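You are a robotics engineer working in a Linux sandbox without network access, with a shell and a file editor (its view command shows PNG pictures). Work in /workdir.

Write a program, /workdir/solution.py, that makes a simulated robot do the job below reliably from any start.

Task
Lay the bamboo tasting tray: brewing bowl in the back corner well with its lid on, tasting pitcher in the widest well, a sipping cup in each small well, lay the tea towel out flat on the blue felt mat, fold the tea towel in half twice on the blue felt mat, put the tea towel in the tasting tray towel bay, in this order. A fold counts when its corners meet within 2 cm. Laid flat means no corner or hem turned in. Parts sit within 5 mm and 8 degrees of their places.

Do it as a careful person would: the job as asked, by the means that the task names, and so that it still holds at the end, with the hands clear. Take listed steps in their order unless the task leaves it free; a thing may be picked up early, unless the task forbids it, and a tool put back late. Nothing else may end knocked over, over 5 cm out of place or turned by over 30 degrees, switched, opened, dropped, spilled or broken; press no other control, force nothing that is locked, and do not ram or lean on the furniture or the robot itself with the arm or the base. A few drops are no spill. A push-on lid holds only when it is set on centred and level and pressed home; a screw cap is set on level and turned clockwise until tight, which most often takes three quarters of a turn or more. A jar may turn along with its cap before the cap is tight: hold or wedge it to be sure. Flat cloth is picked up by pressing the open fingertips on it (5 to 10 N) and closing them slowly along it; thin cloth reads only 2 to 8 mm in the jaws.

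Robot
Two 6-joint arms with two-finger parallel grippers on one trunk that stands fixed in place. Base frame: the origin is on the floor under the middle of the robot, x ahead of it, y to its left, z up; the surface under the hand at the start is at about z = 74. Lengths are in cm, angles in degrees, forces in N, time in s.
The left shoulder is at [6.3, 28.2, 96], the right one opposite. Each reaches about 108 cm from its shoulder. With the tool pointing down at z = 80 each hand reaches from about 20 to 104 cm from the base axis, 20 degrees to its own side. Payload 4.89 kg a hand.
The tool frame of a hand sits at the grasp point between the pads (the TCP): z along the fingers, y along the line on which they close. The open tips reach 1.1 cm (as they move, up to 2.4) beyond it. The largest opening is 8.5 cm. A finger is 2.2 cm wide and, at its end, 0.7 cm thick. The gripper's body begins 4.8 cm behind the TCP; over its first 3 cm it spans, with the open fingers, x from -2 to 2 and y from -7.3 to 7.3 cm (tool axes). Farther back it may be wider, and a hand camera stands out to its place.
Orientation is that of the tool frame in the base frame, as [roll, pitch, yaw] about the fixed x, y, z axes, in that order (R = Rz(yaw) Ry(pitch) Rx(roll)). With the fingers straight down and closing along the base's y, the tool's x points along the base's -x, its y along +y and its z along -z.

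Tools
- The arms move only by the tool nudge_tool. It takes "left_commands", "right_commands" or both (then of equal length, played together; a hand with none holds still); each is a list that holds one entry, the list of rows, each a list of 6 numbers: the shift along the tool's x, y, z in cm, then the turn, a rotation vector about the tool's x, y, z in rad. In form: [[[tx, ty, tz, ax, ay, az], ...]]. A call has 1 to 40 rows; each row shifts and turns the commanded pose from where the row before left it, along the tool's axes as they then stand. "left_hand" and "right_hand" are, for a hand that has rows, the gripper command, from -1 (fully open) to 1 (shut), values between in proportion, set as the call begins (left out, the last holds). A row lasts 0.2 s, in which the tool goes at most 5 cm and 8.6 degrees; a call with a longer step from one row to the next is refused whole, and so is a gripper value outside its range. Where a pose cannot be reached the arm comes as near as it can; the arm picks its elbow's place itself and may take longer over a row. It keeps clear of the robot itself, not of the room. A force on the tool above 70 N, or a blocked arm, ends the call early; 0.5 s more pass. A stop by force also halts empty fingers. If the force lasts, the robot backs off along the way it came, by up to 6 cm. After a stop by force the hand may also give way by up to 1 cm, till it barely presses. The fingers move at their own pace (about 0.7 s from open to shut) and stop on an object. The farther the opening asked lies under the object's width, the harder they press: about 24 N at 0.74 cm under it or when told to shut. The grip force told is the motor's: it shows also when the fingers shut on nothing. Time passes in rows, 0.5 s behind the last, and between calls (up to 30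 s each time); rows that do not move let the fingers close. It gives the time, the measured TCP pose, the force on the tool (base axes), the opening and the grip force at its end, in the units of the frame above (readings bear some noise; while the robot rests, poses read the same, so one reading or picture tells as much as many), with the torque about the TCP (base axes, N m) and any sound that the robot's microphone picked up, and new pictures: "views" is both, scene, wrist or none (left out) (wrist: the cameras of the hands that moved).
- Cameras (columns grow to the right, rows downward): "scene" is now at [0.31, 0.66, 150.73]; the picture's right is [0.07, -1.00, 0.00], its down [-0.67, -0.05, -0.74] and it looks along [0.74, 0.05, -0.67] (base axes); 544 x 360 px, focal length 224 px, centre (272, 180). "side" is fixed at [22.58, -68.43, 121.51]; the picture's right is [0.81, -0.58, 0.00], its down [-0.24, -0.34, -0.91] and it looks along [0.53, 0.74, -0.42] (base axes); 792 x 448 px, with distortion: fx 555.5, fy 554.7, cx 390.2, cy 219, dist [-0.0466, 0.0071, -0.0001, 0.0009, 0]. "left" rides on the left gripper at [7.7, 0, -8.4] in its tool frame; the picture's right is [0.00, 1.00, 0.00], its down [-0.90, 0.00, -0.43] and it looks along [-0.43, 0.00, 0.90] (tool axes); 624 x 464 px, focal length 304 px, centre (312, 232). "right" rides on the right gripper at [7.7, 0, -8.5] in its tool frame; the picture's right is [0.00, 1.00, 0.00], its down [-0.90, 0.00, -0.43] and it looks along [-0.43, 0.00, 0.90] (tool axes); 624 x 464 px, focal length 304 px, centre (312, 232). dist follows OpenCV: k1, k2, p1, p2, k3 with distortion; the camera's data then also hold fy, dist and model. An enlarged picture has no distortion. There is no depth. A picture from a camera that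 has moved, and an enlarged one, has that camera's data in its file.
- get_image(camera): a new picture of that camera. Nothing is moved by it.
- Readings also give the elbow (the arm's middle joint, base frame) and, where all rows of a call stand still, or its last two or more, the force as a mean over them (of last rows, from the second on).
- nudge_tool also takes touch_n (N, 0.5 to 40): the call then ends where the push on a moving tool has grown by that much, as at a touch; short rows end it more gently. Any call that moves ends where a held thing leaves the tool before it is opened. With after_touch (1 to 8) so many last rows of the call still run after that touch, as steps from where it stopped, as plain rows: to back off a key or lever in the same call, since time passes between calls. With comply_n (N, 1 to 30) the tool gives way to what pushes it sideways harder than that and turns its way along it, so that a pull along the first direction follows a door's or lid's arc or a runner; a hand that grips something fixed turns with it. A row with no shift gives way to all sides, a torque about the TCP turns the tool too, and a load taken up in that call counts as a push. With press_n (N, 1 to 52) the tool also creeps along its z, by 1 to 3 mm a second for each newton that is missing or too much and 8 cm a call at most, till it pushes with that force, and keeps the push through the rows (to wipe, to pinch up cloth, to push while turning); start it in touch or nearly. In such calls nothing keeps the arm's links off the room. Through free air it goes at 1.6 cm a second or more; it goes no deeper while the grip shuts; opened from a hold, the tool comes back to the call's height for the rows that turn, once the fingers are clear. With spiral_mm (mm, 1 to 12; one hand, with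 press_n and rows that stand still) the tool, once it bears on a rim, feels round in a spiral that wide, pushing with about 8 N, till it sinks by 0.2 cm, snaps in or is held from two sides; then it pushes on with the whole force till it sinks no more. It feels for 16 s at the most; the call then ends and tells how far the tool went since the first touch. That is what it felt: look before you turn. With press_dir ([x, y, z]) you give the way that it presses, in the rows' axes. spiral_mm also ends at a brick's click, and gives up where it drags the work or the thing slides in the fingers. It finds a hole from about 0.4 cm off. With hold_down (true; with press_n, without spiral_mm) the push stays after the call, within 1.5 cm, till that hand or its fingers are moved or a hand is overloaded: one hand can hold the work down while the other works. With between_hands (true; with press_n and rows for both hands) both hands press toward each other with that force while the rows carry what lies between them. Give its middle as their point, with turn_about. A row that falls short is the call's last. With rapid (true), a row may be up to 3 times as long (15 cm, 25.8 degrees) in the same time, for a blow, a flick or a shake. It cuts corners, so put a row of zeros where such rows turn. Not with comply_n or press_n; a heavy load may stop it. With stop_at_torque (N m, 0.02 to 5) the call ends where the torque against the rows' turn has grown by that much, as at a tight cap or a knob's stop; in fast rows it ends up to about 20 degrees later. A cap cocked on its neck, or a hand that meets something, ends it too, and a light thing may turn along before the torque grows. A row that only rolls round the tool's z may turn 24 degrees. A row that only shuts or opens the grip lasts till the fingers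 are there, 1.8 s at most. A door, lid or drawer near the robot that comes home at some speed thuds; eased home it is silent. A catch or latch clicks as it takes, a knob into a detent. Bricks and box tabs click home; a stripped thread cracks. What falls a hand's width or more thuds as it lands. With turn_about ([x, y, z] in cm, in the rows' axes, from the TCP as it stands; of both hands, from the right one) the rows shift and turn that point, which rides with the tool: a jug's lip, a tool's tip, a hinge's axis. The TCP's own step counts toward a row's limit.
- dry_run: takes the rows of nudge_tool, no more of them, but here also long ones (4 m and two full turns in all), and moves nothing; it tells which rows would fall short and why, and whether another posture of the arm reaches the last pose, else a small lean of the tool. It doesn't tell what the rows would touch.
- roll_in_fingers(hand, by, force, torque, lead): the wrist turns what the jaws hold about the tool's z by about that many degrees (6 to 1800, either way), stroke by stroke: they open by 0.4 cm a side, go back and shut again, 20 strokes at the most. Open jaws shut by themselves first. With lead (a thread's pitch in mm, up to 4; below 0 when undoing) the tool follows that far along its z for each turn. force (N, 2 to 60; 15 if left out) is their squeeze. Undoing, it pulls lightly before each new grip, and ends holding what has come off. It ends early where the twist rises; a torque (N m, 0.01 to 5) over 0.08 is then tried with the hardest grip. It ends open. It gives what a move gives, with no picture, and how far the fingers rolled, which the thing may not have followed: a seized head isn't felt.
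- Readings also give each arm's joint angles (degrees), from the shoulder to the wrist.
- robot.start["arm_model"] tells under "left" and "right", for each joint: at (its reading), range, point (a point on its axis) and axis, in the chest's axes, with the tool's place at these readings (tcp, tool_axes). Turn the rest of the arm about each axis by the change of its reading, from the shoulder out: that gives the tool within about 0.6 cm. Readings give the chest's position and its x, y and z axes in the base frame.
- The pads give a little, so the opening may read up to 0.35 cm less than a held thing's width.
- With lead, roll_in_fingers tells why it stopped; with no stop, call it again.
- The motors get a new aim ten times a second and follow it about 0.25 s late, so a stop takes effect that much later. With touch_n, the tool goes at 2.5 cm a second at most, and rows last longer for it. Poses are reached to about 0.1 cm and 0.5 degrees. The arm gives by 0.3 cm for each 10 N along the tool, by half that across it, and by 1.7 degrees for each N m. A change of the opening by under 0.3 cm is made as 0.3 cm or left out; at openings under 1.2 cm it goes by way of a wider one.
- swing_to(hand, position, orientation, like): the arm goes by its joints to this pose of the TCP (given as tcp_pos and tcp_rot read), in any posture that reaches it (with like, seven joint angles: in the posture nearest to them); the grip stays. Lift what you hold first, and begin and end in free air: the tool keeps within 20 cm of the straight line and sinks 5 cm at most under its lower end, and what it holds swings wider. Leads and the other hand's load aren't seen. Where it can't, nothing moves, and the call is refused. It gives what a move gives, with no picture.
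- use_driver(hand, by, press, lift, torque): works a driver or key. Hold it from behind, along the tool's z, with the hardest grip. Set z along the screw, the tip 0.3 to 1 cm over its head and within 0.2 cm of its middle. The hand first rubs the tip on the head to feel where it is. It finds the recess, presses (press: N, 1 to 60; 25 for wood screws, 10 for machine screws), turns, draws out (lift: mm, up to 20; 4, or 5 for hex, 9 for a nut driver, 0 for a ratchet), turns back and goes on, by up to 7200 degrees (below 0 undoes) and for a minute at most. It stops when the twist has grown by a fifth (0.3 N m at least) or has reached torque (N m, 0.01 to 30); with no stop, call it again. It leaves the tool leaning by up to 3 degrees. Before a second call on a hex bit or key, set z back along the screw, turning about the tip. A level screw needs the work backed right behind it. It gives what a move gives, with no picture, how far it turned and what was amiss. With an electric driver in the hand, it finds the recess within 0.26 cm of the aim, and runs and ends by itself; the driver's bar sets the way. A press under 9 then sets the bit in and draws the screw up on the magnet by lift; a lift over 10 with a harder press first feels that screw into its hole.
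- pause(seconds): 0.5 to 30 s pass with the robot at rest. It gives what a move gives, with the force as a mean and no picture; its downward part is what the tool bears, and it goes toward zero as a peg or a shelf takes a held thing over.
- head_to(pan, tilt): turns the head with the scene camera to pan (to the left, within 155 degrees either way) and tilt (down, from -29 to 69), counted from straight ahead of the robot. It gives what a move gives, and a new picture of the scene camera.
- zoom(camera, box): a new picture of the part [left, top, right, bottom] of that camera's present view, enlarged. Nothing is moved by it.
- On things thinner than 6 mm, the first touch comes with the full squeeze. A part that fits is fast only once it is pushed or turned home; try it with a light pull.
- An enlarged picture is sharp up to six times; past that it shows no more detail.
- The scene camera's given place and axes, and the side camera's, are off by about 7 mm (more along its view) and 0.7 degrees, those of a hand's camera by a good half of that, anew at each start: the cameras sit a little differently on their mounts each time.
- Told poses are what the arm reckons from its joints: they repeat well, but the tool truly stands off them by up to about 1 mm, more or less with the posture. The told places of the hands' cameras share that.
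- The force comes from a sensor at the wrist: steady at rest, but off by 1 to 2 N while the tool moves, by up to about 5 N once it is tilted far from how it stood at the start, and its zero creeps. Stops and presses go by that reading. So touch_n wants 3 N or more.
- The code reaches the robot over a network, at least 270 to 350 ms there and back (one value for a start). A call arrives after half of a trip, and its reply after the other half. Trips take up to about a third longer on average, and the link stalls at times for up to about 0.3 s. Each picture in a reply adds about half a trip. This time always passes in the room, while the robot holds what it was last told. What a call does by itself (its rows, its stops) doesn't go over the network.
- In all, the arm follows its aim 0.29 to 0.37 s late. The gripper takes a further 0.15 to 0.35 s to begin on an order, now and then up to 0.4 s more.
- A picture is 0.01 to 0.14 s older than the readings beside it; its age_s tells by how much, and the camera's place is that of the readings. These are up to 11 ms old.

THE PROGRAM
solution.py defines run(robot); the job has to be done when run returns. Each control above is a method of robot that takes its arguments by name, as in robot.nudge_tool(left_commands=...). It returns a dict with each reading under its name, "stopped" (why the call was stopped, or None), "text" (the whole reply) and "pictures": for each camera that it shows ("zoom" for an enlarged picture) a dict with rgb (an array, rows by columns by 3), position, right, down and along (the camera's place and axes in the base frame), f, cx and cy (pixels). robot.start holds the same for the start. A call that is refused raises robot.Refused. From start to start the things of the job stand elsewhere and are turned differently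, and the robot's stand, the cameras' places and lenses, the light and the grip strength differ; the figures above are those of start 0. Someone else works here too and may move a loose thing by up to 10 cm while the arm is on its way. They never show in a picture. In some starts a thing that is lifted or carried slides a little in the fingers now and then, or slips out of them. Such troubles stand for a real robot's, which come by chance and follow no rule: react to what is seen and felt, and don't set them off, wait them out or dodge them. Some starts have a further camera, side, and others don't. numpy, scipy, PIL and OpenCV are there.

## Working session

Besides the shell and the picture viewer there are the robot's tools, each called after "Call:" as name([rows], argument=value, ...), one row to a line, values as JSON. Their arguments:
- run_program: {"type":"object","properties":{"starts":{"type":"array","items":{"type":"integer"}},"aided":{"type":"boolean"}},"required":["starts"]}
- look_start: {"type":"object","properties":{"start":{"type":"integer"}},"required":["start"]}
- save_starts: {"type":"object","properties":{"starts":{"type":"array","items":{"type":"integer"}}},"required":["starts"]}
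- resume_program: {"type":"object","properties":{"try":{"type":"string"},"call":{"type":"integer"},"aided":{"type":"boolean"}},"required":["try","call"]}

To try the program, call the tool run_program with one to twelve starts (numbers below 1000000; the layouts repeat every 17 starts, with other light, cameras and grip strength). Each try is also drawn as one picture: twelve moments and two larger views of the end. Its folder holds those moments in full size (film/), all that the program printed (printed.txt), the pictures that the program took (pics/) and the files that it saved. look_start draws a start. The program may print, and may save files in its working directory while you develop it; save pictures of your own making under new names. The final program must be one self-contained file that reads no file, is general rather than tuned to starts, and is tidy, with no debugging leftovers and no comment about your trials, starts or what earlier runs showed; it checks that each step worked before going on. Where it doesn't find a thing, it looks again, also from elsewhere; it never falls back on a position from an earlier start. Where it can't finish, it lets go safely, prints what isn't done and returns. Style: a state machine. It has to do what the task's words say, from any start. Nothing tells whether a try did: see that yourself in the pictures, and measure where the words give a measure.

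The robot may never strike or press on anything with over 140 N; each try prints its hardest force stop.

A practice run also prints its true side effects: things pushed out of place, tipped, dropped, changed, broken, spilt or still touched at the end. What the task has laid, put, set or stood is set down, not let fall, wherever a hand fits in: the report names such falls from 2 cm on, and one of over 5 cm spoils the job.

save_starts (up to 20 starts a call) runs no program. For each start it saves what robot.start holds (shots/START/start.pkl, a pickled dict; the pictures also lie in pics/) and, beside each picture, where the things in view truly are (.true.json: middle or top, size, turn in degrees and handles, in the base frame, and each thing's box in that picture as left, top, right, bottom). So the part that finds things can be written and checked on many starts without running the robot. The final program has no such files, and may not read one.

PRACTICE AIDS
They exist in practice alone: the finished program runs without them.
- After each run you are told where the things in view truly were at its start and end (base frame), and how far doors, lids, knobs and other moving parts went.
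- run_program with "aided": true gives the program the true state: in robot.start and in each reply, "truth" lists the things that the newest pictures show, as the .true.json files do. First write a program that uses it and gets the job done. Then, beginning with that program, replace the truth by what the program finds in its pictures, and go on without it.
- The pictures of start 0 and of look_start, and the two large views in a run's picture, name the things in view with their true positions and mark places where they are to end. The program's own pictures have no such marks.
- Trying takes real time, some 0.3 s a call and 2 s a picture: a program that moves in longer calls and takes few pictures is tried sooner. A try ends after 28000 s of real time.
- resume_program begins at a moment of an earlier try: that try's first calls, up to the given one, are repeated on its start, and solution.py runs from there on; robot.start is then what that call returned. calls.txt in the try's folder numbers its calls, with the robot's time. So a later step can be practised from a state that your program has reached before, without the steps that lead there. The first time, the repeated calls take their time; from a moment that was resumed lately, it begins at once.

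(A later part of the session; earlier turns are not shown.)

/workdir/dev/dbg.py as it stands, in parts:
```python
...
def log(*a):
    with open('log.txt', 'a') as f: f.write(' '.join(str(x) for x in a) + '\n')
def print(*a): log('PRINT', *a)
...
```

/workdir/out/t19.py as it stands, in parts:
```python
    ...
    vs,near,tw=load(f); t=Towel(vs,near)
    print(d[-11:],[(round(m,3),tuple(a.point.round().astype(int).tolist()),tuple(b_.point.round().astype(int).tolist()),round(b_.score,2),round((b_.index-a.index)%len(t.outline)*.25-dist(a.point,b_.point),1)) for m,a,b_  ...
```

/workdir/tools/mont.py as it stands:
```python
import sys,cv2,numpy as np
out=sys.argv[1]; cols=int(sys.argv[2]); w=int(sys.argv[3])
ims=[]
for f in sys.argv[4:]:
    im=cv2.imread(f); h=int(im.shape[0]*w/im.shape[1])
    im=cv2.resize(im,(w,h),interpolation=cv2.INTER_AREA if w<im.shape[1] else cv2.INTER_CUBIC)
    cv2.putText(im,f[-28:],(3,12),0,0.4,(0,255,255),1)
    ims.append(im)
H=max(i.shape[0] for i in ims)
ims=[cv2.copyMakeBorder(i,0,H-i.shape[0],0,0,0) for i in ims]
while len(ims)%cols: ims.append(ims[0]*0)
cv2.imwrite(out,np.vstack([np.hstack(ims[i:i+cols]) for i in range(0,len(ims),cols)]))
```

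Call:
run_program(starts=[85,86,87,88,89,90,91,92,93,94,95,96], aided=true)

```text
start 85: the program ran to its end; ended at 868 s after 384 calls; force stops 0; side effects: none; picture: runs/038_start85/film.png
truly, at the start (base frame, cm): bamboo tasting tray middle [73.7, 30.3, 75.1], turned -91.0 degrees; brewing bowl middle [91.9, 48.8, 76.4], turned -7.0 degrees; tasting pitcher middle [90.9, 25.2, 76.4], turned -3.0 degrees; sipping cup middle [91.5, 16.2, 75.4], turned 2.0 degrees; sipping cup middle [104.1, 18.1, 75.4], turned -13.0 degrees; brewing bowl lid middle [96.8, 34.3, 75.3], turned 4.0 degrees; tea towel middle [77.4, -31.9, 75.4], its own corners [[80.0, -33.5, 74.1], [85.5, -37.3, 74.1], [72.6, -39.1, 74.1], [66.9, -22.2, 74.7]], 37% lying open; blue felt mat top [81.0, -5.5, 74.4], turned -90.0 degrees; tasting tray towel bay top [73.6, 23.5, 74.6], turned -91.0 degrees
truly, at the end (base frame, cm): bamboo tasting tray middle [73.7, 30.3, 75.1], turned -91.0 degrees; brewing bowl middle [82.8, 51.0, 76.8], turned -160.0 degrees; tasting pitcher middle [89.6, 32.2, 76.5], turned -89.0 degrees; sipping cup middle [70.7, 30.3, 76.5], turned -44.0 degrees; sipping cup middle [79.6, 25.1, 76.0], turned 14.0 degrees; brewing bowl lid middle [87.6, 39.5, 76.0], turned 8.0 degrees; tea towel middle [72.4, 24.2, 76.3], its own corners [[66.3, 17.3, 75.0], [66.4, 17.4, 74.9], [66.3, 17.3, 74.7], [68.8, 19.0, 75.2]], 21% lying open; blue felt mat top [81.0, -5.5, 74.4], turned -90.0 degrees; tasting tray towel bay top [73.6, 23.5, 74.6], turned -91.0 degrees

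start 86: the program ran to its end; ended at 1094 s after 488 calls; force stops 0; side effects: none; picture: runs/038_start86/film.png
truly, at the start (base frame, cm): bamboo tasting tray middle [72.2, 36.6, 75.1], turned -86.0 degrees; brewing bowl middle [93.8, 48.5, 76.4], turned 17.0 degrees; tasting pitcher middle [94.2, 27.5, 76.4], turned -7.0 degrees; sipping cup middle [89.0, 16.7, 75.4], turned 9.0 degrees; sipping cup middle [104.8, 15.4, 75.4], turned -21.0 degrees; brewing bowl lid middle [96.0, 35.7, 75.3], turned 3.0 degrees; tea towel middle [77.4, -31.9, 75.4], its own corners [[80.0, -33.5, 74.1], [85.5, -37.3, 74.1], [72.6, -39.1, 74.1], [66.9, -22.2, 74.7]], 37% lying open; blue felt mat top [81.0, -5.5, 74.4], turned -90.0 degrees; tasting tray towel bay top [72.7, 29.8, 74.6], turned -86.0 degrees
truly, at the end (base frame, cm): bamboo tasting tray middle [72.2, 36.6, 75.1], turned -86.0 degrees; brewing bowl middle [89.6, 54.8, 76.8], turned 8.0 degrees; tasting pitcher middle [78.3, 35.8, 77.1], turned -45.0 degrees; sipping cup middle [86.2, 39.7, 75.4], turned 14.0 degrees; sipping cup middle [73.5, 32.4, 76.0], turned 65.0 degrees; brewing bowl lid middle [84.3, 44.7, 76.4], turned 15.0 degrees; tea towel middle [77.6, -5.4, 74.8], its own corners [[64.2, -18.4, 74.5], [91.8, -18.2, 74.5], [85.9, -7.8, 74.6], [67.4, 7.5, 76.1]], 75% lying open; blue felt mat top [81.0, -5.5, 74.4], turned -90.0 degrees; tasting tray towel bay top [72.7, 29.8, 74.6], turned -86.0 degrees

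start 87: the program ran to its end; ended at 1079 s after 463 calls; force stops 0; side effects: none; picture: runs/038_start87/film.png
truly, at the start (base frame, cm): bamboo tasting tray middle [74.0, 32.7, 75.1], turned -86.0 degrees; brewing bowl middle [93.2, 45.3, 76.4], turned 11.0 degrees; tasting pitcher middle [94.6, 27.7, 76.4], turned -10.0 degrees; sipping cup middle [90.8, 19.5, 75.4], turned -14.0 degrees; sipping cup middle [101.0, 17.4, 75.4], turned 21.0 degrees; brewing bowl lid middle [96.8, 35.9, 75.3], turned 2.0 degrees; tea towel middle [77.4, -31.9, 75.4], its own corners [[80.0, -33.5, 74.1], [85.5, -37.3, 74.1], [72.6, -39.1, 74.1], [66.9, -22.2, 74.7]], 37% lying open; blue felt mat top [81.0, -5.5, 74.4], turned -90.0 degrees; tasting tray towel bay top [74.4, 25.9, 74.6], turned -86.0 degrees; bamboo size sign middle [74.0, -56.0, 80.9], turned -85.0 degrees
truly, at the end (base frame, cm): bamboo tasting tray middle [74.0, 32.7, 75.1], turned -86.0 degrees; brewing bowl middle [85.8, 41.3, 78.0], turned -75.0 degrees; tasting pitcher middle [78.6, 39.8, 77.8], turned -129.0 degrees; sipping cup middle [87.1, 26.7, 75.9], turned -24.0 degrees; sipping cup middle [101.0, 17.4, 75.4], turned 21.0 degrees; brewing bowl lid middle [88.8, 42.8, 75.3], turned 38.0 degrees; tea towel middle [71.8, -1.1, 75.3], its own corners [[83.1, 7.4, 74.5], [64.3, 9.6, 75.4], [63.1, -18.7, 74.8], [69.1, 6.2, 75.8]], 46% lying open; blue felt mat top [81.0, -5.5, 74.4], turned -90.0 degrees; tasting tray towel bay top [74.4, 25.9, 74.6], turned -86.0 degrees

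start 88: the program ran to its end; ended at 957 s after 431 calls; force stops 0; side effects: none; picture: runs/038_start88/film.png
truly, at the start (base frame, cm): bamboo tasting tray middle [72.8, 36.4, 75.1], turned -96.0 degrees; brewing bowl middle [94.2, 49.5, 76.4], turned -22.0 degrees; tasting pitcher middle [92.6, 27.2, 76.4], turned -4.0 degrees; sipping cup middle [91.0, 15.9, 75.4], turned 3.0 degrees; sipping cup middle [103.6, 7.7, 75.4], turned -34.0 degrees; brewing bowl lid middle [95.3, 38.0, 75.3], turned -14.0 degrees; tea towel middle [77.4, -31.9, 75.4], its own corners [[80.0, -33.5, 74.1], [85.5, -37.3, 74.1], [72.6, -39.1, 74.1], [66.9, -22.2, 74.7]], 37% lying open; blue felt mat top [81.0, -5.5, 74.4], turned -90.0 degrees; tasting tray towel bay top [72.1, 29.6, 74.6], turned -96.0 degrees; bamboo size sign middle [74.0, -56.0, 80.9], turned -85.0 degrees
truly, at the end (base frame, cm): bamboo tasting tray middle [72.8, 36.4, 75.1], turned -96.0 degrees; brewing bowl middle [90.2, 53.8, 76.8], turned -20.0 degrees; tasting pitcher middle [92.3, 24.7, 76.4], turned 161.0 degrees; sipping cup middle [80.4, 37.7, 76.4], turned -20.0 degrees; sipping cup middle [92.4, 19.4, 75.9], turned -24.0 degrees; brewing bowl lid middle [87.7, 44.2, 75.9], turned -10.0 degrees; tea towel middle [71.5, 29.8, 75.1], its own corners [[63.9, 23.5, 74.7], [64.9, 23.5, 74.9], [64.8, 23.6, 74.7], [64.6, 23.5, 75.6]], 25% lying open; blue felt mat top [81.0, -5.5, 74.4], turned -90.0 degrees; tasting tray towel bay top [72.1, 29.6, 74.6], turned -96.0 degrees

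start 89: the program ran to its end; ended at 913 s after 404 calls; force stops 0; side effects: none; picture: runs/038_start89/film.png
truly, at the start (base frame, cm): bamboo tasting tray middle [71.6, 35.5, 75.1], turned -88.0 degrees; brewing bowl middle [101.4, 36.8, 76.4], turned -3.0 degrees; tasting pitcher middle [87.8, 26.3, 76.4], turned 12.0 degrees; sipping cup middle [91.0, 16.3, 75.4], turned 5.0 degrees; sipping cup middle [96.4, 24.9, 75.4], turned -22.0 degrees; brewing bowl lid middle [91.4, 40.0, 75.3], turned 3.0 degrees; tea towel middle [77.4, -31.9, 75.4], its own corners [[80.0, -33.5, 74.1], [85.5, -37.3, 74.1], [72.6, -39.1, 74.1], [66.9, -22.2, 74.7]], 37% lying open; blue felt mat top [81.0, -5.5, 74.4], turned -90.0 degrees; tasting tray towel bay top [71.8, 28.7, 74.6], turned -88.0 degrees; bamboo size sign middle [74.0, -56.0, 80.9], turned -85.0 degrees; folded green t-shirt middle [74.3, -55.7, 77.1], turned -89.0 degrees
truly, at the end (base frame, cm): bamboo tasting tray middle [71.6, 35.5, 75.1], turned -88.0 degrees; brewing bowl middle [92.1, 47.6, 76.8], turned -2.0 degrees; tasting pitcher middle [78.4, 35.7, 77.1], turned 3.0 degrees; sipping cup middle [74.2, 32.6, 76.3], turned 2.0 degrees; sipping cup middle [96.4, 24.9, 75.4], turned -22.0 degrees; brewing bowl lid middle [85.6, 42.4, 75.3], turned -33.0 degrees; tea towel middle [71.6, 29.1, 76.1], its own corners [[65.3, 21.8, 74.9], [65.9, 22.1, 74.8], [65.7, 22.3, 74.7], [66.6, 22.0, 75.5]], 24% lying open; blue felt mat top [81.0, -5.5, 74.4], turned -90.0 degrees; tasting tray towel bay top [71.8, 28.7, 74.6], turned -88.0 degrees

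start 90: the program ran to its end; ended at 866 s after 391 calls; force stops 0; side effects: none; picture: runs/038_start90/film.png
truly, at the start (base frame, cm): bamboo tasting tray middle [73.3, 36.4, 75.1], turned -94.0 degrees; brewing bowl middle [97.3, 47.7, 76.4], turned 16.0 degrees; tasting pitcher middle [94.0, 28.0, 76.4], turned 0.0 degrees; sipping cup middle [91.6, 17.1, 75.4], turned 4.0 degrees; sipping cup middle [100.4, 19.0, 75.4], turned 5.0 degrees; brewing bowl lid middle [97.5, 35.9, 75.3], turned 3.0 degrees; tea towel middle [77.4, -31.9, 75.4], its own corners [[80.0, -33.5, 74.1], [85.5, -37.3, 74.1], [72.6, -39.1, 74.1], [66.9, -22.2, 74.7]], 37% lying open; blue felt mat top [81.0, -5.5, 74.4], turned -90.0 degrees; tasting tray towel bay top [72.8, 29.6, 74.6], turned -94.0 degrees
truly, at the end (base frame, cm): bamboo tasting tray middle [73.3, 36.4, 75.1], turned -94.0 degrees; brewing bowl middle [83.0, 47.8, 78.4], turned 16.0 degrees; tasting pitcher middle [72.2, 37.3, 77.1], turned 161.0 degrees; sipping cup middle [66.6, 32.3, 76.0], turned 3.0 degrees; sipping cup middle [103.4, 13.9, 75.4], turned 6.0 degrees; brewing bowl lid middle [80.2, 42.0, 77.1], turned 27.0 degrees; tea towel middle [71.6, 31.4, 77.0], its own corners [[65.4, 24.3, 75.0], [66.0, 24.1, 74.9], [65.8, 24.0, 74.7], [66.4, 24.3, 75.3]], 23% lying open; blue felt mat top [81.0, -5.5, 74.4], turned -90.0 degrees; tasting tray towel bay top [72.8, 29.6, 74.6], turned -94.0 degrees

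start 91: the program ran to its end; ended at 955 s after 418 calls; force stops 0; side effects: none; picture: runs/038_start91/film.png
truly, at the start (base frame, cm): bamboo tasting tray middle [72.8, 34.3, 75.1], turned -91.0 degrees; brewing bowl middle [97.0, 44.5, 76.4], turned -24.0 degrees; tasting pitcher middle [93.6, 26.7, 76.4], turned 4.0 degrees; sipping cup middle [89.1, 18.6, 75.4], turned -23.0 degrees; sipping cup middle [103.5, 18.4, 75.4], turned -5.0 degrees; brewing bowl lid middle [95.8, 35.2, 75.3], turned 4.0 degrees; tea towel middle [77.4, -31.9, 75.4], its own corners [[80.0, -33.5, 74.1], [85.5, -37.3, 74.1], [72.6, -39.1, 74.1], [66.9, -22.2, 74.7]], 37% lying open; blue felt mat top [81.0, -5.5, 74.4], turned -90.0 degrees; tasting tray towel bay top [72.6, 27.5, 74.6], turned -91.0 degrees; bamboo size sign middle [74.0, -56.0, 80.9], turned -85.0 degrees; folded green t-shirt middle [74.3, -55.7, 77.1], turned -89.0 degrees; folded green t-shirt middle [75.4, -56.4, 75.0], turned -91.0 degrees
truly, at the end (base frame, cm): bamboo tasting tray middle [72.6, 34.3, 75.1], turned -91.0 degrees; brewing bowl middle [92.4, 50.8, 76.8], turned 41.0 degrees; tasting pitcher middle [90.5, 31.3, 76.5], turned -176.0 degrees; sipping cup middle [85.1, 23.8, 75.8], turned 24.0 degrees; sipping cup middle [76.5, 40.4, 77.0], turned 68.0 degrees; brewing bowl lid middle [85.4, 45.8, 76.5], turned 10.0 degrees; tea towel middle [72.4, 27.4, 75.0], its own corners [[65.0, 21.1, 75.0], [65.3, 21.4, 74.9], [65.3, 21.3, 74.7], [65.8, 21.0, 75.8]], 25% lying open; blue felt mat top [81.0, -5.5, 74.4], turned -90.0 degrees; tasting tray towel bay top [72.4, 27.5, 74.6], turned -91.0 degrees

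start 92: the program ran to its end; ended at 1137 s after 544 calls; force stops 0; side effects: none; picture: runs/038_start92/film.png
truly, at the start (base frame, cm): bamboo tasting tray middle [74.0, 35.4, 75.1], turned -88.0 degrees; brewing bowl middle [92.3, 44.0, 76.4], turned 4.0 degrees; tasting pitcher middle [91.5, 27.5, 76.4], turned -6.0 degrees; sipping cup middle [90.3, 15.4, 75.4], turned -2.0 degrees; sipping cup middle [104.9, 16.1, 75.4], turned 22.0 degrees; brewing bowl lid middle [94.0, 35.7, 75.3], turned -6.0 degrees; tea towel middle [77.4, -31.9, 75.4], its own corners [[80.0, -33.5, 74.1], [85.5, -37.3, 74.1], [72.6, -39.1, 74.1], [66.9, -22.2, 74.7]], 37% lying open; blue felt mat top [81.0, -5.5, 74.4], turned -90.0 degrees; tasting tray towel bay top [74.2, 28.6, 74.6], turned -88.0 degrees
truly, at the end (base frame, cm): bamboo tasting tray middle [73.0, 35.3, 75.1], turned -86.0 degrees; brewing bowl middle [86.7, 49.4, 76.8], turned 49.0 degrees; tasting pitcher middle [94.6, 36.0, 76.5], turned 177.0 degrees; sipping cup middle [75.6, 35.9, 76.0], turned 4.0 degrees; sipping cup middle [79.0, 41.5, 77.2], turned 22.0 degrees; brewing bowl lid middle [81.5, 36.3, 76.8], turned -10.0 degrees; tea towel middle [68.1, 31.4, 75.5], its own corners [[64.1, 22.8, 75.6], [64.5, 22.9, 75.2], [64.3, 22.6, 74.7], [65.0, 23.1, 75.6]], 23% lying open; blue felt mat top [81.0, -5.5, 74.4], turned -90.0 degrees; tasting tray towel bay top [73.4, 28.5, 74.6], turned -86.0 degrees; bamboo size sign middle [74.0, -56.0, 80.9], turned -85.0 degrees; folded green t-shirt middle [74.3, -55.7, 77.1], turned -89.0 degrees; folded green t-shirt middle [75.4, -56.4, 75.0], turned -91.0 degrees; lacquer tray middle [94.5, -55.0, 74.6], turned -90.0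 degrees

start 93: the program ran to its end; ended at 1346 s after 580 calls; force stops 0; side effects: none; picture: runs/038_start93/film.png
truly, at the start (base frame, cm): bamboo tasting tray middle [74.0, 32.0, 75.1], turned -90.0 degrees; brewing bowl middle [96.0, 47.1, 76.4], turned -3.0 degrees; tasting pitcher middle [91.9, 27.1, 76.4], turned -2.0 degrees; sipping cup middle [91.3, 14.8, 75.4], turned -3.0 degrees; sipping cup middle [100.4, 12.9, 75.4], turned 26.0 degrees; brewing bowl lid middle [92.5, 35.7, 75.3], turned 27.0 degrees; tea towel middle [77.4, -31.9, 75.4], its own corners [[80.0, -33.5, 74.1], [85.5, -37.3, 74.1], [72.6, -39.1, 74.1], [66.9, -22.2, 74.7]], 37% lying open; blue felt mat top [81.0, -5.5, 74.4], turned -90.0 degrees; tasting tray towel bay top [74.0, 25.2, 74.6], turned -90.0 degrees; bamboo size sign middle [74.0, -56.0, 80.9], turned -85.0 degrees; folded green t-shirt middle [74.3, -55.7, 77.1], turned -89.0 degrees; folded green t-shirt middle [75.4, -56.4, 75.0], turned -91.0 degrees; lacquer tray middle [94.5, -55.0, 74.6], turned -90.0 degrees
truly, at the end (base frame, cm): bamboo tasting tray middle [74.0, 31.4, 75.1], turned -95.0 degrees; brewing bowl middle [93.7, 52.3, 76.8], turned -4.0 degrees; tasting pitcher middle [74.5, 32.4, 77.0], turned -110.0 degrees; sipping cup middle [69.7, 33.4, 76.0], turned -141.0 degrees; sipping cup middle [74.6, 39.4, 77.2], turned 66.0 degrees; brewing bowl lid middle [88.1, 39.0, 76.3], turned 25.0 degrees; tea towel middle [74.9, -13.5, 75.4], its own corners [[68.7, -18.4, 74.5], [88.8, -9.1, 74.5], [86.0, -8.7, 74.5], [71.6, -15.1, 74.6]], 38% lying open; blue felt mat top [81.0, -5.5, 74.4], turned -90.0 degrees; tasting tray towel bay top [73.3, 24.7, 74.6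], turned -95.0 degrees

start 94: the program ran to its end; ended at 913 s after 405 calls; force stops 0; side effects: none; picture: runs/038_start94/film.png
truly, at the start (base frame, cm): bamboo tasting tray middle [74.6, 33.8, 75.1], turned -89.0 degrees; brewing bowl middle [97.5, 47.7, 76.4], turned -1.0 degrees; tasting pitcher middle [94.3, 27.3, 76.4], turned -4.0 degrees; sipping cup middle [91.3, 14.4, 75.4], turned -11.0 degrees; sipping cup middle [101.4, 19.7, 75.4], turned -2.0 degrees; brewing bowl lid middle [91.2, 39.7, 75.3], turned 1.0 degrees; tea towel middle [77.4, -31.9, 75.4], its own corners [[80.0, -33.5, 74.1], [85.5, -37.3, 74.1], [72.6, -39.1, 74.1], [66.9, -22.2, 74.7]], 37% lying open; blue felt mat top [81.0, -5.5, 74.4], turned -90.0 degrees; tasting tray towel bay top [74.7, 27.0, 74.6], turned -89.0 degrees
truly, at the end (base frame, cm): bamboo tasting tray middle [74.6, 33.8, 75.1], turned -89.0 degrees; brewing bowl middle [94.7, 50.2, 76.8], turned -11.0 degrees; tasting pitcher middle [90.0, 40.0, 76.4], turned 110.0 degrees; sipping cup middle [87.7, 20.0, 75.7], turned 42.0 degrees; sipping cup middle [82.6, 35.6, 76.1], turned 73.0 degrees; brewing bowl lid middle [86.4, 43.5, 76.8], turned -12.0 degrees; tea towel middle [74.7, 27.4, 75.1], its own corners [[68.2, 20.2, 74.9], [69.0, 20.3, 74.8], [68.8, 20.4, 74.7], [68.9, 20.4, 75.2]], 25% lying open; blue felt mat top [81.0, -5.5, 74.4], turned -90.0 degrees; tasting tray towel bay top [74.7, 27.0, 74.6], turned -89.0 degrees

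start 95: the program ran to its end; ended at 945 s after 401 calls; force stops 0; side effects: none; picture: runs/038_start95/film.png
truly, at the start (base frame, cm): bamboo tasting tray middle [72.3, 32.0, 75.1], turned -94.0 degrees; brewing bowl middle [94.5, 45.7, 76.4], turned 5.0 degrees; tasting pitcher middle [90.5, 24.4, 76.4], turned -9.0 degrees; sipping cup middle [89.6, 16.9, 75.4], turned -2.0 degrees; sipping cup middle [99.0, 15.8, 75.4], turned 11.0 degrees; brewing bowl lid middle [96.7, 35.4, 75.3], turned -15.0 degrees; tea towel middle [77.4, -31.9, 75.4], its own corners [[80.0, -33.5, 74.1], [85.5, -37.3, 74.1], [72.6, -39.1, 74.1], [66.9, -22.2, 74.7]], 37% lying open; blue felt mat top [81.0, -5.5, 74.4], turned -90.0 degrees; tasting tray towel bay top [71.8, 25.2, 74.6], turned -94.0 degrees; bamboo size sign middle [74.0, -56.0, 80.9], turned -85.0 degrees; folded green t-shirt middle [74.3, -55.7, 77.1], turned -89.0 degrees
truly, at the end (base frame, cm): bamboo tasting tray middle [72.3, 32.0, 75.1], turned -94.0 degrees; brewing bowl middle [93.9, 45.9, 76.8], turned -148.0 degrees; tasting pitcher middle [76.5, 38.4, 78.0], turned 17.0 degrees; sipping cup middle [80.5, 25.0, 76.5], turned 2.0 degrees; sipping cup middle [80.7, 41.3, 77.2], turned 48.0 degrees; brewing bowl lid middle [91.5, 37.0, 75.3], turned -138.0 degrees; tea towel middle [72.1, 25.4, 75.3], its own corners [[64.7, 19.4, 75.0], [65.3, 19.2, 74.9], [65.0, 19.1, 74.7], [65.4, 19.0, 75.2]], 25% lying open; blue felt mat top [81.0, -5.5, 74.4], turned -90.0 degrees; tasting tray towel bay top [71.8, 25.2, 74.6], turned -94.0 degrees

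start 96: the program ran to its end; ended at 1171 s after 523 calls; force stops 0; side effects: none; picture: runs/038_start96/film.png
truly, at the start (base frame, cm): bamboo tasting tray middle [73.4, 36.6, 75.1], turned -89.0 degrees; brewing bowl middle [98.4, 43.9, 76.4], turned 2.0 degrees; tasting pitcher middle [94.1, 27.2, 76.4], turned -5.0 degrees; sipping cup middle [90.1, 15.4, 75.4], turned -16.0 degrees; sipping cup middle [102.1, 9.8, 75.4], turned -13.0 degrees; brewing bowl lid middle [90.5, 35.5, 75.3], turned 1.0 degrees; tea towel middle [77.4, -31.9, 75.4], its own corners [[80.0, -33.5, 74.1], [85.5, -37.3, 74.1], [72.6, -39.1, 74.1], [66.9, -22.2, 74.7]], 37% lying open; blue felt mat top [81.0, -5.5, 74.4], turned -90.0 degrees; tasting tray towel bay top [73.6, 29.8, 74.6], turned -89.0 degrees
truly, at the end (base frame, cm): bamboo tasting tray middle [73.2, 36.5, 75.1], turned -89.0 degrees; brewing bowl middle [79.0, 48.4, 78.6], turned -46.0 degrees; tasting pitcher middle [86.8, 32.7, 76.7], turned 12.0 degrees; sipping cup middle [79.5, 33.3, 76.0], turned -9.0 degrees; sipping cup middle [74.5, 28.4, 76.0], turned 39.0 degrees; brewing bowl lid middle [90.6, 35.6, 75.3], turned 1.0 degrees; tea towel middle [71.5, -7.1, 74.8], its own corners [[65.4, 11.0, 74.8], [86.7, -4.1, 74.8], [69.0, -26.6, 74.1], [77.0, -11.1, 75.4]], 60% lying open; blue felt mat top [81.0, -5.5, 74.4], turned -90.0 degrees; tasting tray towel bay top [73.3, 29.7, 74.6], turned -89.0 degrees
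```

```bash
cd /workdir; python3 tools/s.py 038 | cut -c1-520
```

```text
85: bow:0 pit:11 cup:0/0 pit:0 bow:53 lid:18 cup:0/0 pit:89 cup:0/0 spread(18.3x20.8 .74 g6.7) fold_o(803 z5.8) slide_(28.0x14.5 .98 g1.9) o3.4,3.1 fold_a(27.4x14.8 .96 g2.4) c[0.24,0.27] push_s(14.1x14.7 .98 g2.8) o3.3,3.7 stow_s(12.6x14.8 .96 g3.0) c[0.41,0.44] inspec(13.2x13.4 .88 g3.1) <Done.>
86: pit:0 bow:81 cup:0/0 pit:89 lid:0 cup:0/0 lid:36 cup:0/0 spread(18.2x20.8 .74 g6.7) fold_o(797 z5.4) slide_(27.9x14.7 .98 g1.1) o3.3,3.3 fold_a(27.0x14.8 .96 g1.3) c[0.24,0.24] push_s(14.2x14.7 .99 g1.1) o3.7,3.8 stow_s(11.6x14.9 .95 g1.2) c[0.41,0.41] spread(13.7x14.2 .79 g1.3) SHAKE spread(27.1x27.7 .66 g0) spread(590 z6.6) <spread_towel: the fingers did not catch the towel> spread(580 z6.7) spread(588 z6.9) <Not done: lay the towel out flat on the mat; fold the towel in h>
87: pit:90 bow:9 cup:0/0 bow:0 lid:29 cup:49/0 bow:15 T:the fingers met something pit:90 bow:39 spread(18.2x20.9 .74 g6.7) fold_o(802 z5.3) slide_(27.9x14.7 .98 g1.1) o3.2,3.1 fold_a(26.9x14.8 .97 g1.3) c[0.23,0.23] push_s(13.9x14.8 .99 g1.2) spread(12.0x15.0 .85 g1.2) <spread_towel: the fingers did not catch the towel> spread(12.2x15.1 .90 g1.3) SHAKE spread(18.1x17.1 .60 g8.2) spread(11.5x28.4 .73 g5.3) spread(22.2x28.4 .55 g5.9) <Not done: lay the towel out flat on the mat; fold the towel in h>
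88: bow:53 pit:7 cup:0/60 pit:90 lid:0 cup:37/48 lid:17 cup:49/48 cup:33/48 spread(18.2x21.0 .74 g6.7) fold_o(796 z5.4) slide_(27.9x14.7 .98 g1.0) o3.6,3.0 fold_a(27.3x14.9 .95 g1.6) c[0.24,0.27] push_s(14.3x14.7 .99 g1.1) o3.0,3.6 push_s(13.1x15.1 .96 g1.3) o4.2,4.3 stow_s(10.9x14.9 .92 g1.3) c[0.41,0.44] inspec(14.1x14.5 .98 g1.1) <Done.>
89: pit:0 bow:81 cup:0/0 pit:89 lid:0 cup:0/0 T:the fingers met something cup:0/0 lid:0 T:the fingers met something cup:0/0 spread(18.3x20.9 .74 g6.7) fold_o(788 z5.5) slide_(27.9x14.8 .98 g0.7) o3.4,3.0 fold_a(27.5x14.9 .94 g1.5) c[0.24,0.24] push_s(14.3x14.8 .97 g1.4) o3.8,3.9 stow_s(12.4x14.9 .97 g1.4) c[0.38,0.38] inspec(13.9x14.3 .91 g1.4) <Done.>
90: bow:0 pit:0 cup:0/0 pit:9 lid:39 bow:0 cup:0/0 pit:89 bow:8 spread(18.3x20.7 .74 g6.7) fold_o(810 z5.4) slide_(28.0x14.5 .99 g0.7) o3.4,3.3 fold_a(26.9x14.8 .96 g1.1) c[0.25,0.25] push_s(14.1x14.9 .98 g1.1) o4.1,3.8 stow_s(11.4x15.0 .91 g1.1) c[1.0,0.4] inspec(14.0x13.3 .90 g1.0) <Done.>
91: bow:81 pit:90 cup:59/0 lid:0 cup:23/0 lid:25 cup:23/16 lid:38 spread(18.3x20.8 .74 g6.7) fold_o(790 z5.8) slide_(27.9x14.6 .98 g0.7) o3.5,3.2 fold_a(26.9x14.9 .96 g1.3) c[0.26,0.26] push_s(14.2x14.9 .98 g1.0) o3.7,4.1 stow_s(12.6x14.8 .92 g1.3) c[0.38,0.38] inspec(14.0x14.5 .98 g1.2) <Done.>
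92: bow:0 pit:89 cup:0/0 bow:20 lid:44 cup:0/0 bow:55 cup:0/63 spread(18.3x20.9 .74 g6.7) fold_o(804 z5.2) slide_(28.1x14.6 .97 g0.8) o3.2,3.2 fold_a(27.4x14.7 .96 g1.5) c[0.24,0.24] push_s(14.1x14.8 .98 g1.2) o4.4,3.6 stow_s(11.9x15.1 .89 g1.3) c[0.96,0.4] spread(13.4x14.5 .92 g1.2) <spread_towel: the fingers did not catch the towel> <inspect_towel: no free way for the arm> <Not done: lay the towel out flat on the mat; fold the towel in h>
93: pit:0 bow:81 cup:42/0 pit:0 lid:37 pit:89 cup:21/0 cup:64/0 spread(18.2x20.6 .74 g6.7) fold_o(800 z5.2) slide_(28.0x14.4 .99 g0.8) o3.3,3.2 fold_a(27.0x14.7 .97 g1.3) c[0.23,0.23] push_s(14.2x14.8 .98 g1.1) o4.5,3.7 stow_s(11.7x15.1 .88 g1.2) c[0.43,0.41] spread(13.5x13.7 .75 g2.5) SHAKE spread(25.9x10.6 .74 g2.6) spread(697 z6.9) fold_o(792 z6.0) slide_(27.9x14.6 .96 g2.4) o3.1,3.1 fold_a(27.8x14.6 .95 g3.1) c[0.23,0.23] push_s(14.5x14.7 .98 g1.4) o3.7,4.1 stow_s(13.0x14.9 .96 g1.4) c[0.41,0.41] <stow_square: 
94: pit:7 bow:53 cup:49/0 pit:89 lid:46 cup:49/20 cup:20/20 cup:20/5 spread(18.3x20.9 .74 g6.7) fold_o(801 z5.4) slide_(28.0x14.8 .99 g0.5) o3.6,3.2 fold_a(27.6x14.8 .95 g1.4) c[0.25,0.29] push_s(14.3x14.9 .99 g0.9) o3.9,3.9 stow_s(12.2x14.9 .97 g1.1) c[0.4,0.43] inspec(14.0x14.6 .97 g0.8) <Done.>
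95: bow:0 pit:80 cup:0/0 bow:81 lid:0 cup:57/0 lid:180 T:the fingers met something cup:57/0 spread(18.3x20.8 .74 g6.7) fold_o(802 z5.3) slide_(28.0x14.7 .98 g0.7) o3.4,3.0 fold_a(27.0x14.8 .96 g0.9) c[0.24,0.24] push_s(14.2x14.8 .98 g1.0) o3.6,3.7 stow_s(11.9x14.9 .94 g1.0) c[0.4,0.4] inspec(14.2x14.5 .95 g0.8) <Done.>
96: bow:0 pit:78 cup:0/0 bow:18 T:the fingers met something lid:0 cup:0/0 bow:81 cup:0/0 T:the fingers met something lid:0 spread(18.3x20.8 .75 g6.7) spread(685 z7.2) fold_o(801 z5.3) slide_(30.4x13.6 .97 g0.9) o3.1,3.3 fold_a(28.3x13.6 .96 g0.3) c[0.24,0.24] push_s(15.2x14.5 .96 g1.1) o3.9,3.8 stow_s(11.8x14.5 .92 g1.9) <stow_square: the fingers did not catch all layers> o3.4,3.9 stow_s(11.5x14.7 .92 g1.8) <stow_square: the fingers did not catch all layers> o3.9,4.0 stow_s(11.5x14.6 .93 g1.9) <stow_square: the fin
```

```bash
cd /workdir; (ls runs/038_start85/v_*.png | sed -n 2,6p;  ls runs/038_start87/v_*.png | sed -n 2,6p; ls runs/038_start96/v_*.png | sed -n '2,3p;5,7p') > out/l.txt; python3 tools/mont.py out/m.png 5 360 $(cat out/l.txt); cat > tools/c.py <<'E'
#!/usr/bin/env python3
"""true corners at each look: c.py RUN starts..."""
import re,glob,numpy as np,ast,sys
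for s in sys.argv[2:]:
    print(s)
    for l in open(f'/workdir/runs/{sys.argv[1]}_start{s}/log.txt'):
        l=l.replace('np.float64','')
        if l.startswith('LOOK') and 'area 2[78]' not in l:
            O=np.array(ast.literal_eval(l[l.rindex('[['):]))
            if O[0,1]!=-33.5: print('  ',l.split()[2][:8].ljust(8),str(O.tolist()).replace(' ',''))
        if l.startswith('OVER'): print('     ',l[:l.index('true')])
E
python3 tools/c.py 038 85 87 96 | head -42
```

```text
85
   fold_onc [[91.8,10.1,74.5],[94.8,-17.0,74.5],[65.5,-20.2,74.5],[64.4,5.3,75.0]]
   slide_st [[64.5,-12.8,74.5],[92.2,-12.7,74.5],[92.5,-13.3,74.6],[66.3,-12.2,74.7]]
      OVER [3.44 3.14] top [1.16 2.47] far [3.06 3.12] 
   fold_aga [[56.6,-12.5,71.9],[83.1,-12.1,74.5],[83.3,-12.2,74.7],[57.4,-11.2,73.8]]
   push_squ [[66.2,-11.0,74.7],[66.7,-10.9,74.6],[66.4,-10.4,74.5],[68.7,-9.7,75.1]]
      OVER [3.34 3.73] top [2.44 2.58] far [3.94 4.55] 
   stow_squ [[55.7,-11.5,72.2],[56.1,-11.3,72.5],[56.3,-11.1,72.2],[57.3,-10.1,74.3]]
   inspect_ [[66.3,17.3,75.0],[66.4,17.4,74.9],[66.3,17.3,74.7],[68.8,19.0,75.2]]
87
   fold_onc [[93.8,8.2,74.5],[95.2,-19.2,74.5],[65.7,-20.2,74.5],[64.3,5.8,75.3]]
   slide_st [[64.5,-13.0,74.5],[92.2,-12.9,74.5],[92.3,-13.4,74.6],[65.2,-13.4,75.3]]
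      OVER [3.22 3.12] top [1.34 1.88] far [3.06 2.91] 
   fold_aga [[56.6,-12.7,71.9],[83.1,-12.1,74.5],[83.3,-12.2,74.7],[56.4,-12.9,73.2]]
   push_squ [[66.3,-11.5,74.8],[66.6,-11.5,74.6],[66.4,-11.3,74.5],[67.3,-11.8,75.1]]
   spread_t [[56.1,-10.2,74.0],[56.6,-10.3,74.0],[56.8,-10.2,73.5],[56.6,-10.9,74.4]]
   spread_t [[55.4,-9.4,73.8],[56.2,-10.0,74.0],[56.5,-9.9,73.4],[55.6,-9.5,74.2]]
   spread_t [[62.8,3.3,77.6],[73.0,7.5,76.3],[69.7,-3.8,74.5],[57.1,8.7,75.1]]
   spread_t [[82.8,8.0,74.9],[83.0,5.8,76.7],[65.1,-15.3,76.1],[80.2,3.4,74.5]]
   spread_t [[83.1,7.4,74.5],[64.3,9.6,75.4],[63.1,-18.7,74.8],[69.1,6.2,75.8]]
96
   spread_t [[94.8,5.8,74.5],[93.9,-11.1,77.2],[66.7,-21.2,74.5],[65.1,6.0,74.5]]
   fold_onc [[64.3,8.9,74.5],[91.7,9.0,74.5],[91.6,-20.5,74.5],[64.2,-20.1,74.5]]
   slide_st [[63.7,-12.4,74.6],[63.9,-12.2,74.5],[93.6,-11.3,74.5],[93.4,-12.2,74.5]]
      OVER [3.1  3.35] top [0.59 1.39] far [3.31 3.2 ] 
   fold_aga [[56.9,-11.6,71.7],[57.1,-11.8,71.6],[85.3,-11.3,74.5],[85.1,-11.5,74.5]]
   push_squ [[67.1,-15.1,74.8],[66.8,-14.9,74.8],[67.0,-14.1,74.7],[67.0,-14.0,74.5]]
      OVER [3.91 3.83] top [0.97 1.27] far [4.96 3.14] 
   stow_squ [[56.6,-13.9,71.8],[57.0,-13.7,71.2],[57.6,-12.8,71.4],[57.7,-12.5,71.2]]
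      OVER [3.41 3.93] top [0.92 1.17] far [5.05 3.23] 
   stow_squ [[56.5,-13.8,71.4],[56.9,-13.9,71.2],[57.2,-12.8,71.5],[57.5,-12.3,71.6]]
      OVER [3.93 4.  ] top [0.81 1.12] far [4.92 3.23] 
   stow_squ [[56.6,-13.7,71.3],[56.9,-13.8,70.9],[57.2,-12.7,71.5],[57.4,-12.1,71.5]]
      OVER [3.78 3.94] top [0.89 1.14] far [5.02 3.31] 
   spread_t [[56.7,-13.9,71.2],[56.6,-13.7,70.9],[57.2,-12.6,71.5],[57.3,-12.4,71.4]]
   spread_t [[59.9,7.2,74.7],[82.7,-7.8,74.5],[87.7,-13.6,74.5],[75.8,-6.5,74.5]]
   spread_t [[59.0,6.2,74.6],[82.7,-7.8,74.5],[86.2,-14.5,74.5],[75.4,-6.8,74.5]]
   spread_t [[65.4,11.0,74.8],[86.7,-4.1,74.8],[69.0,-26.6,74.1],[77.0,-11.1,75.4]]
```

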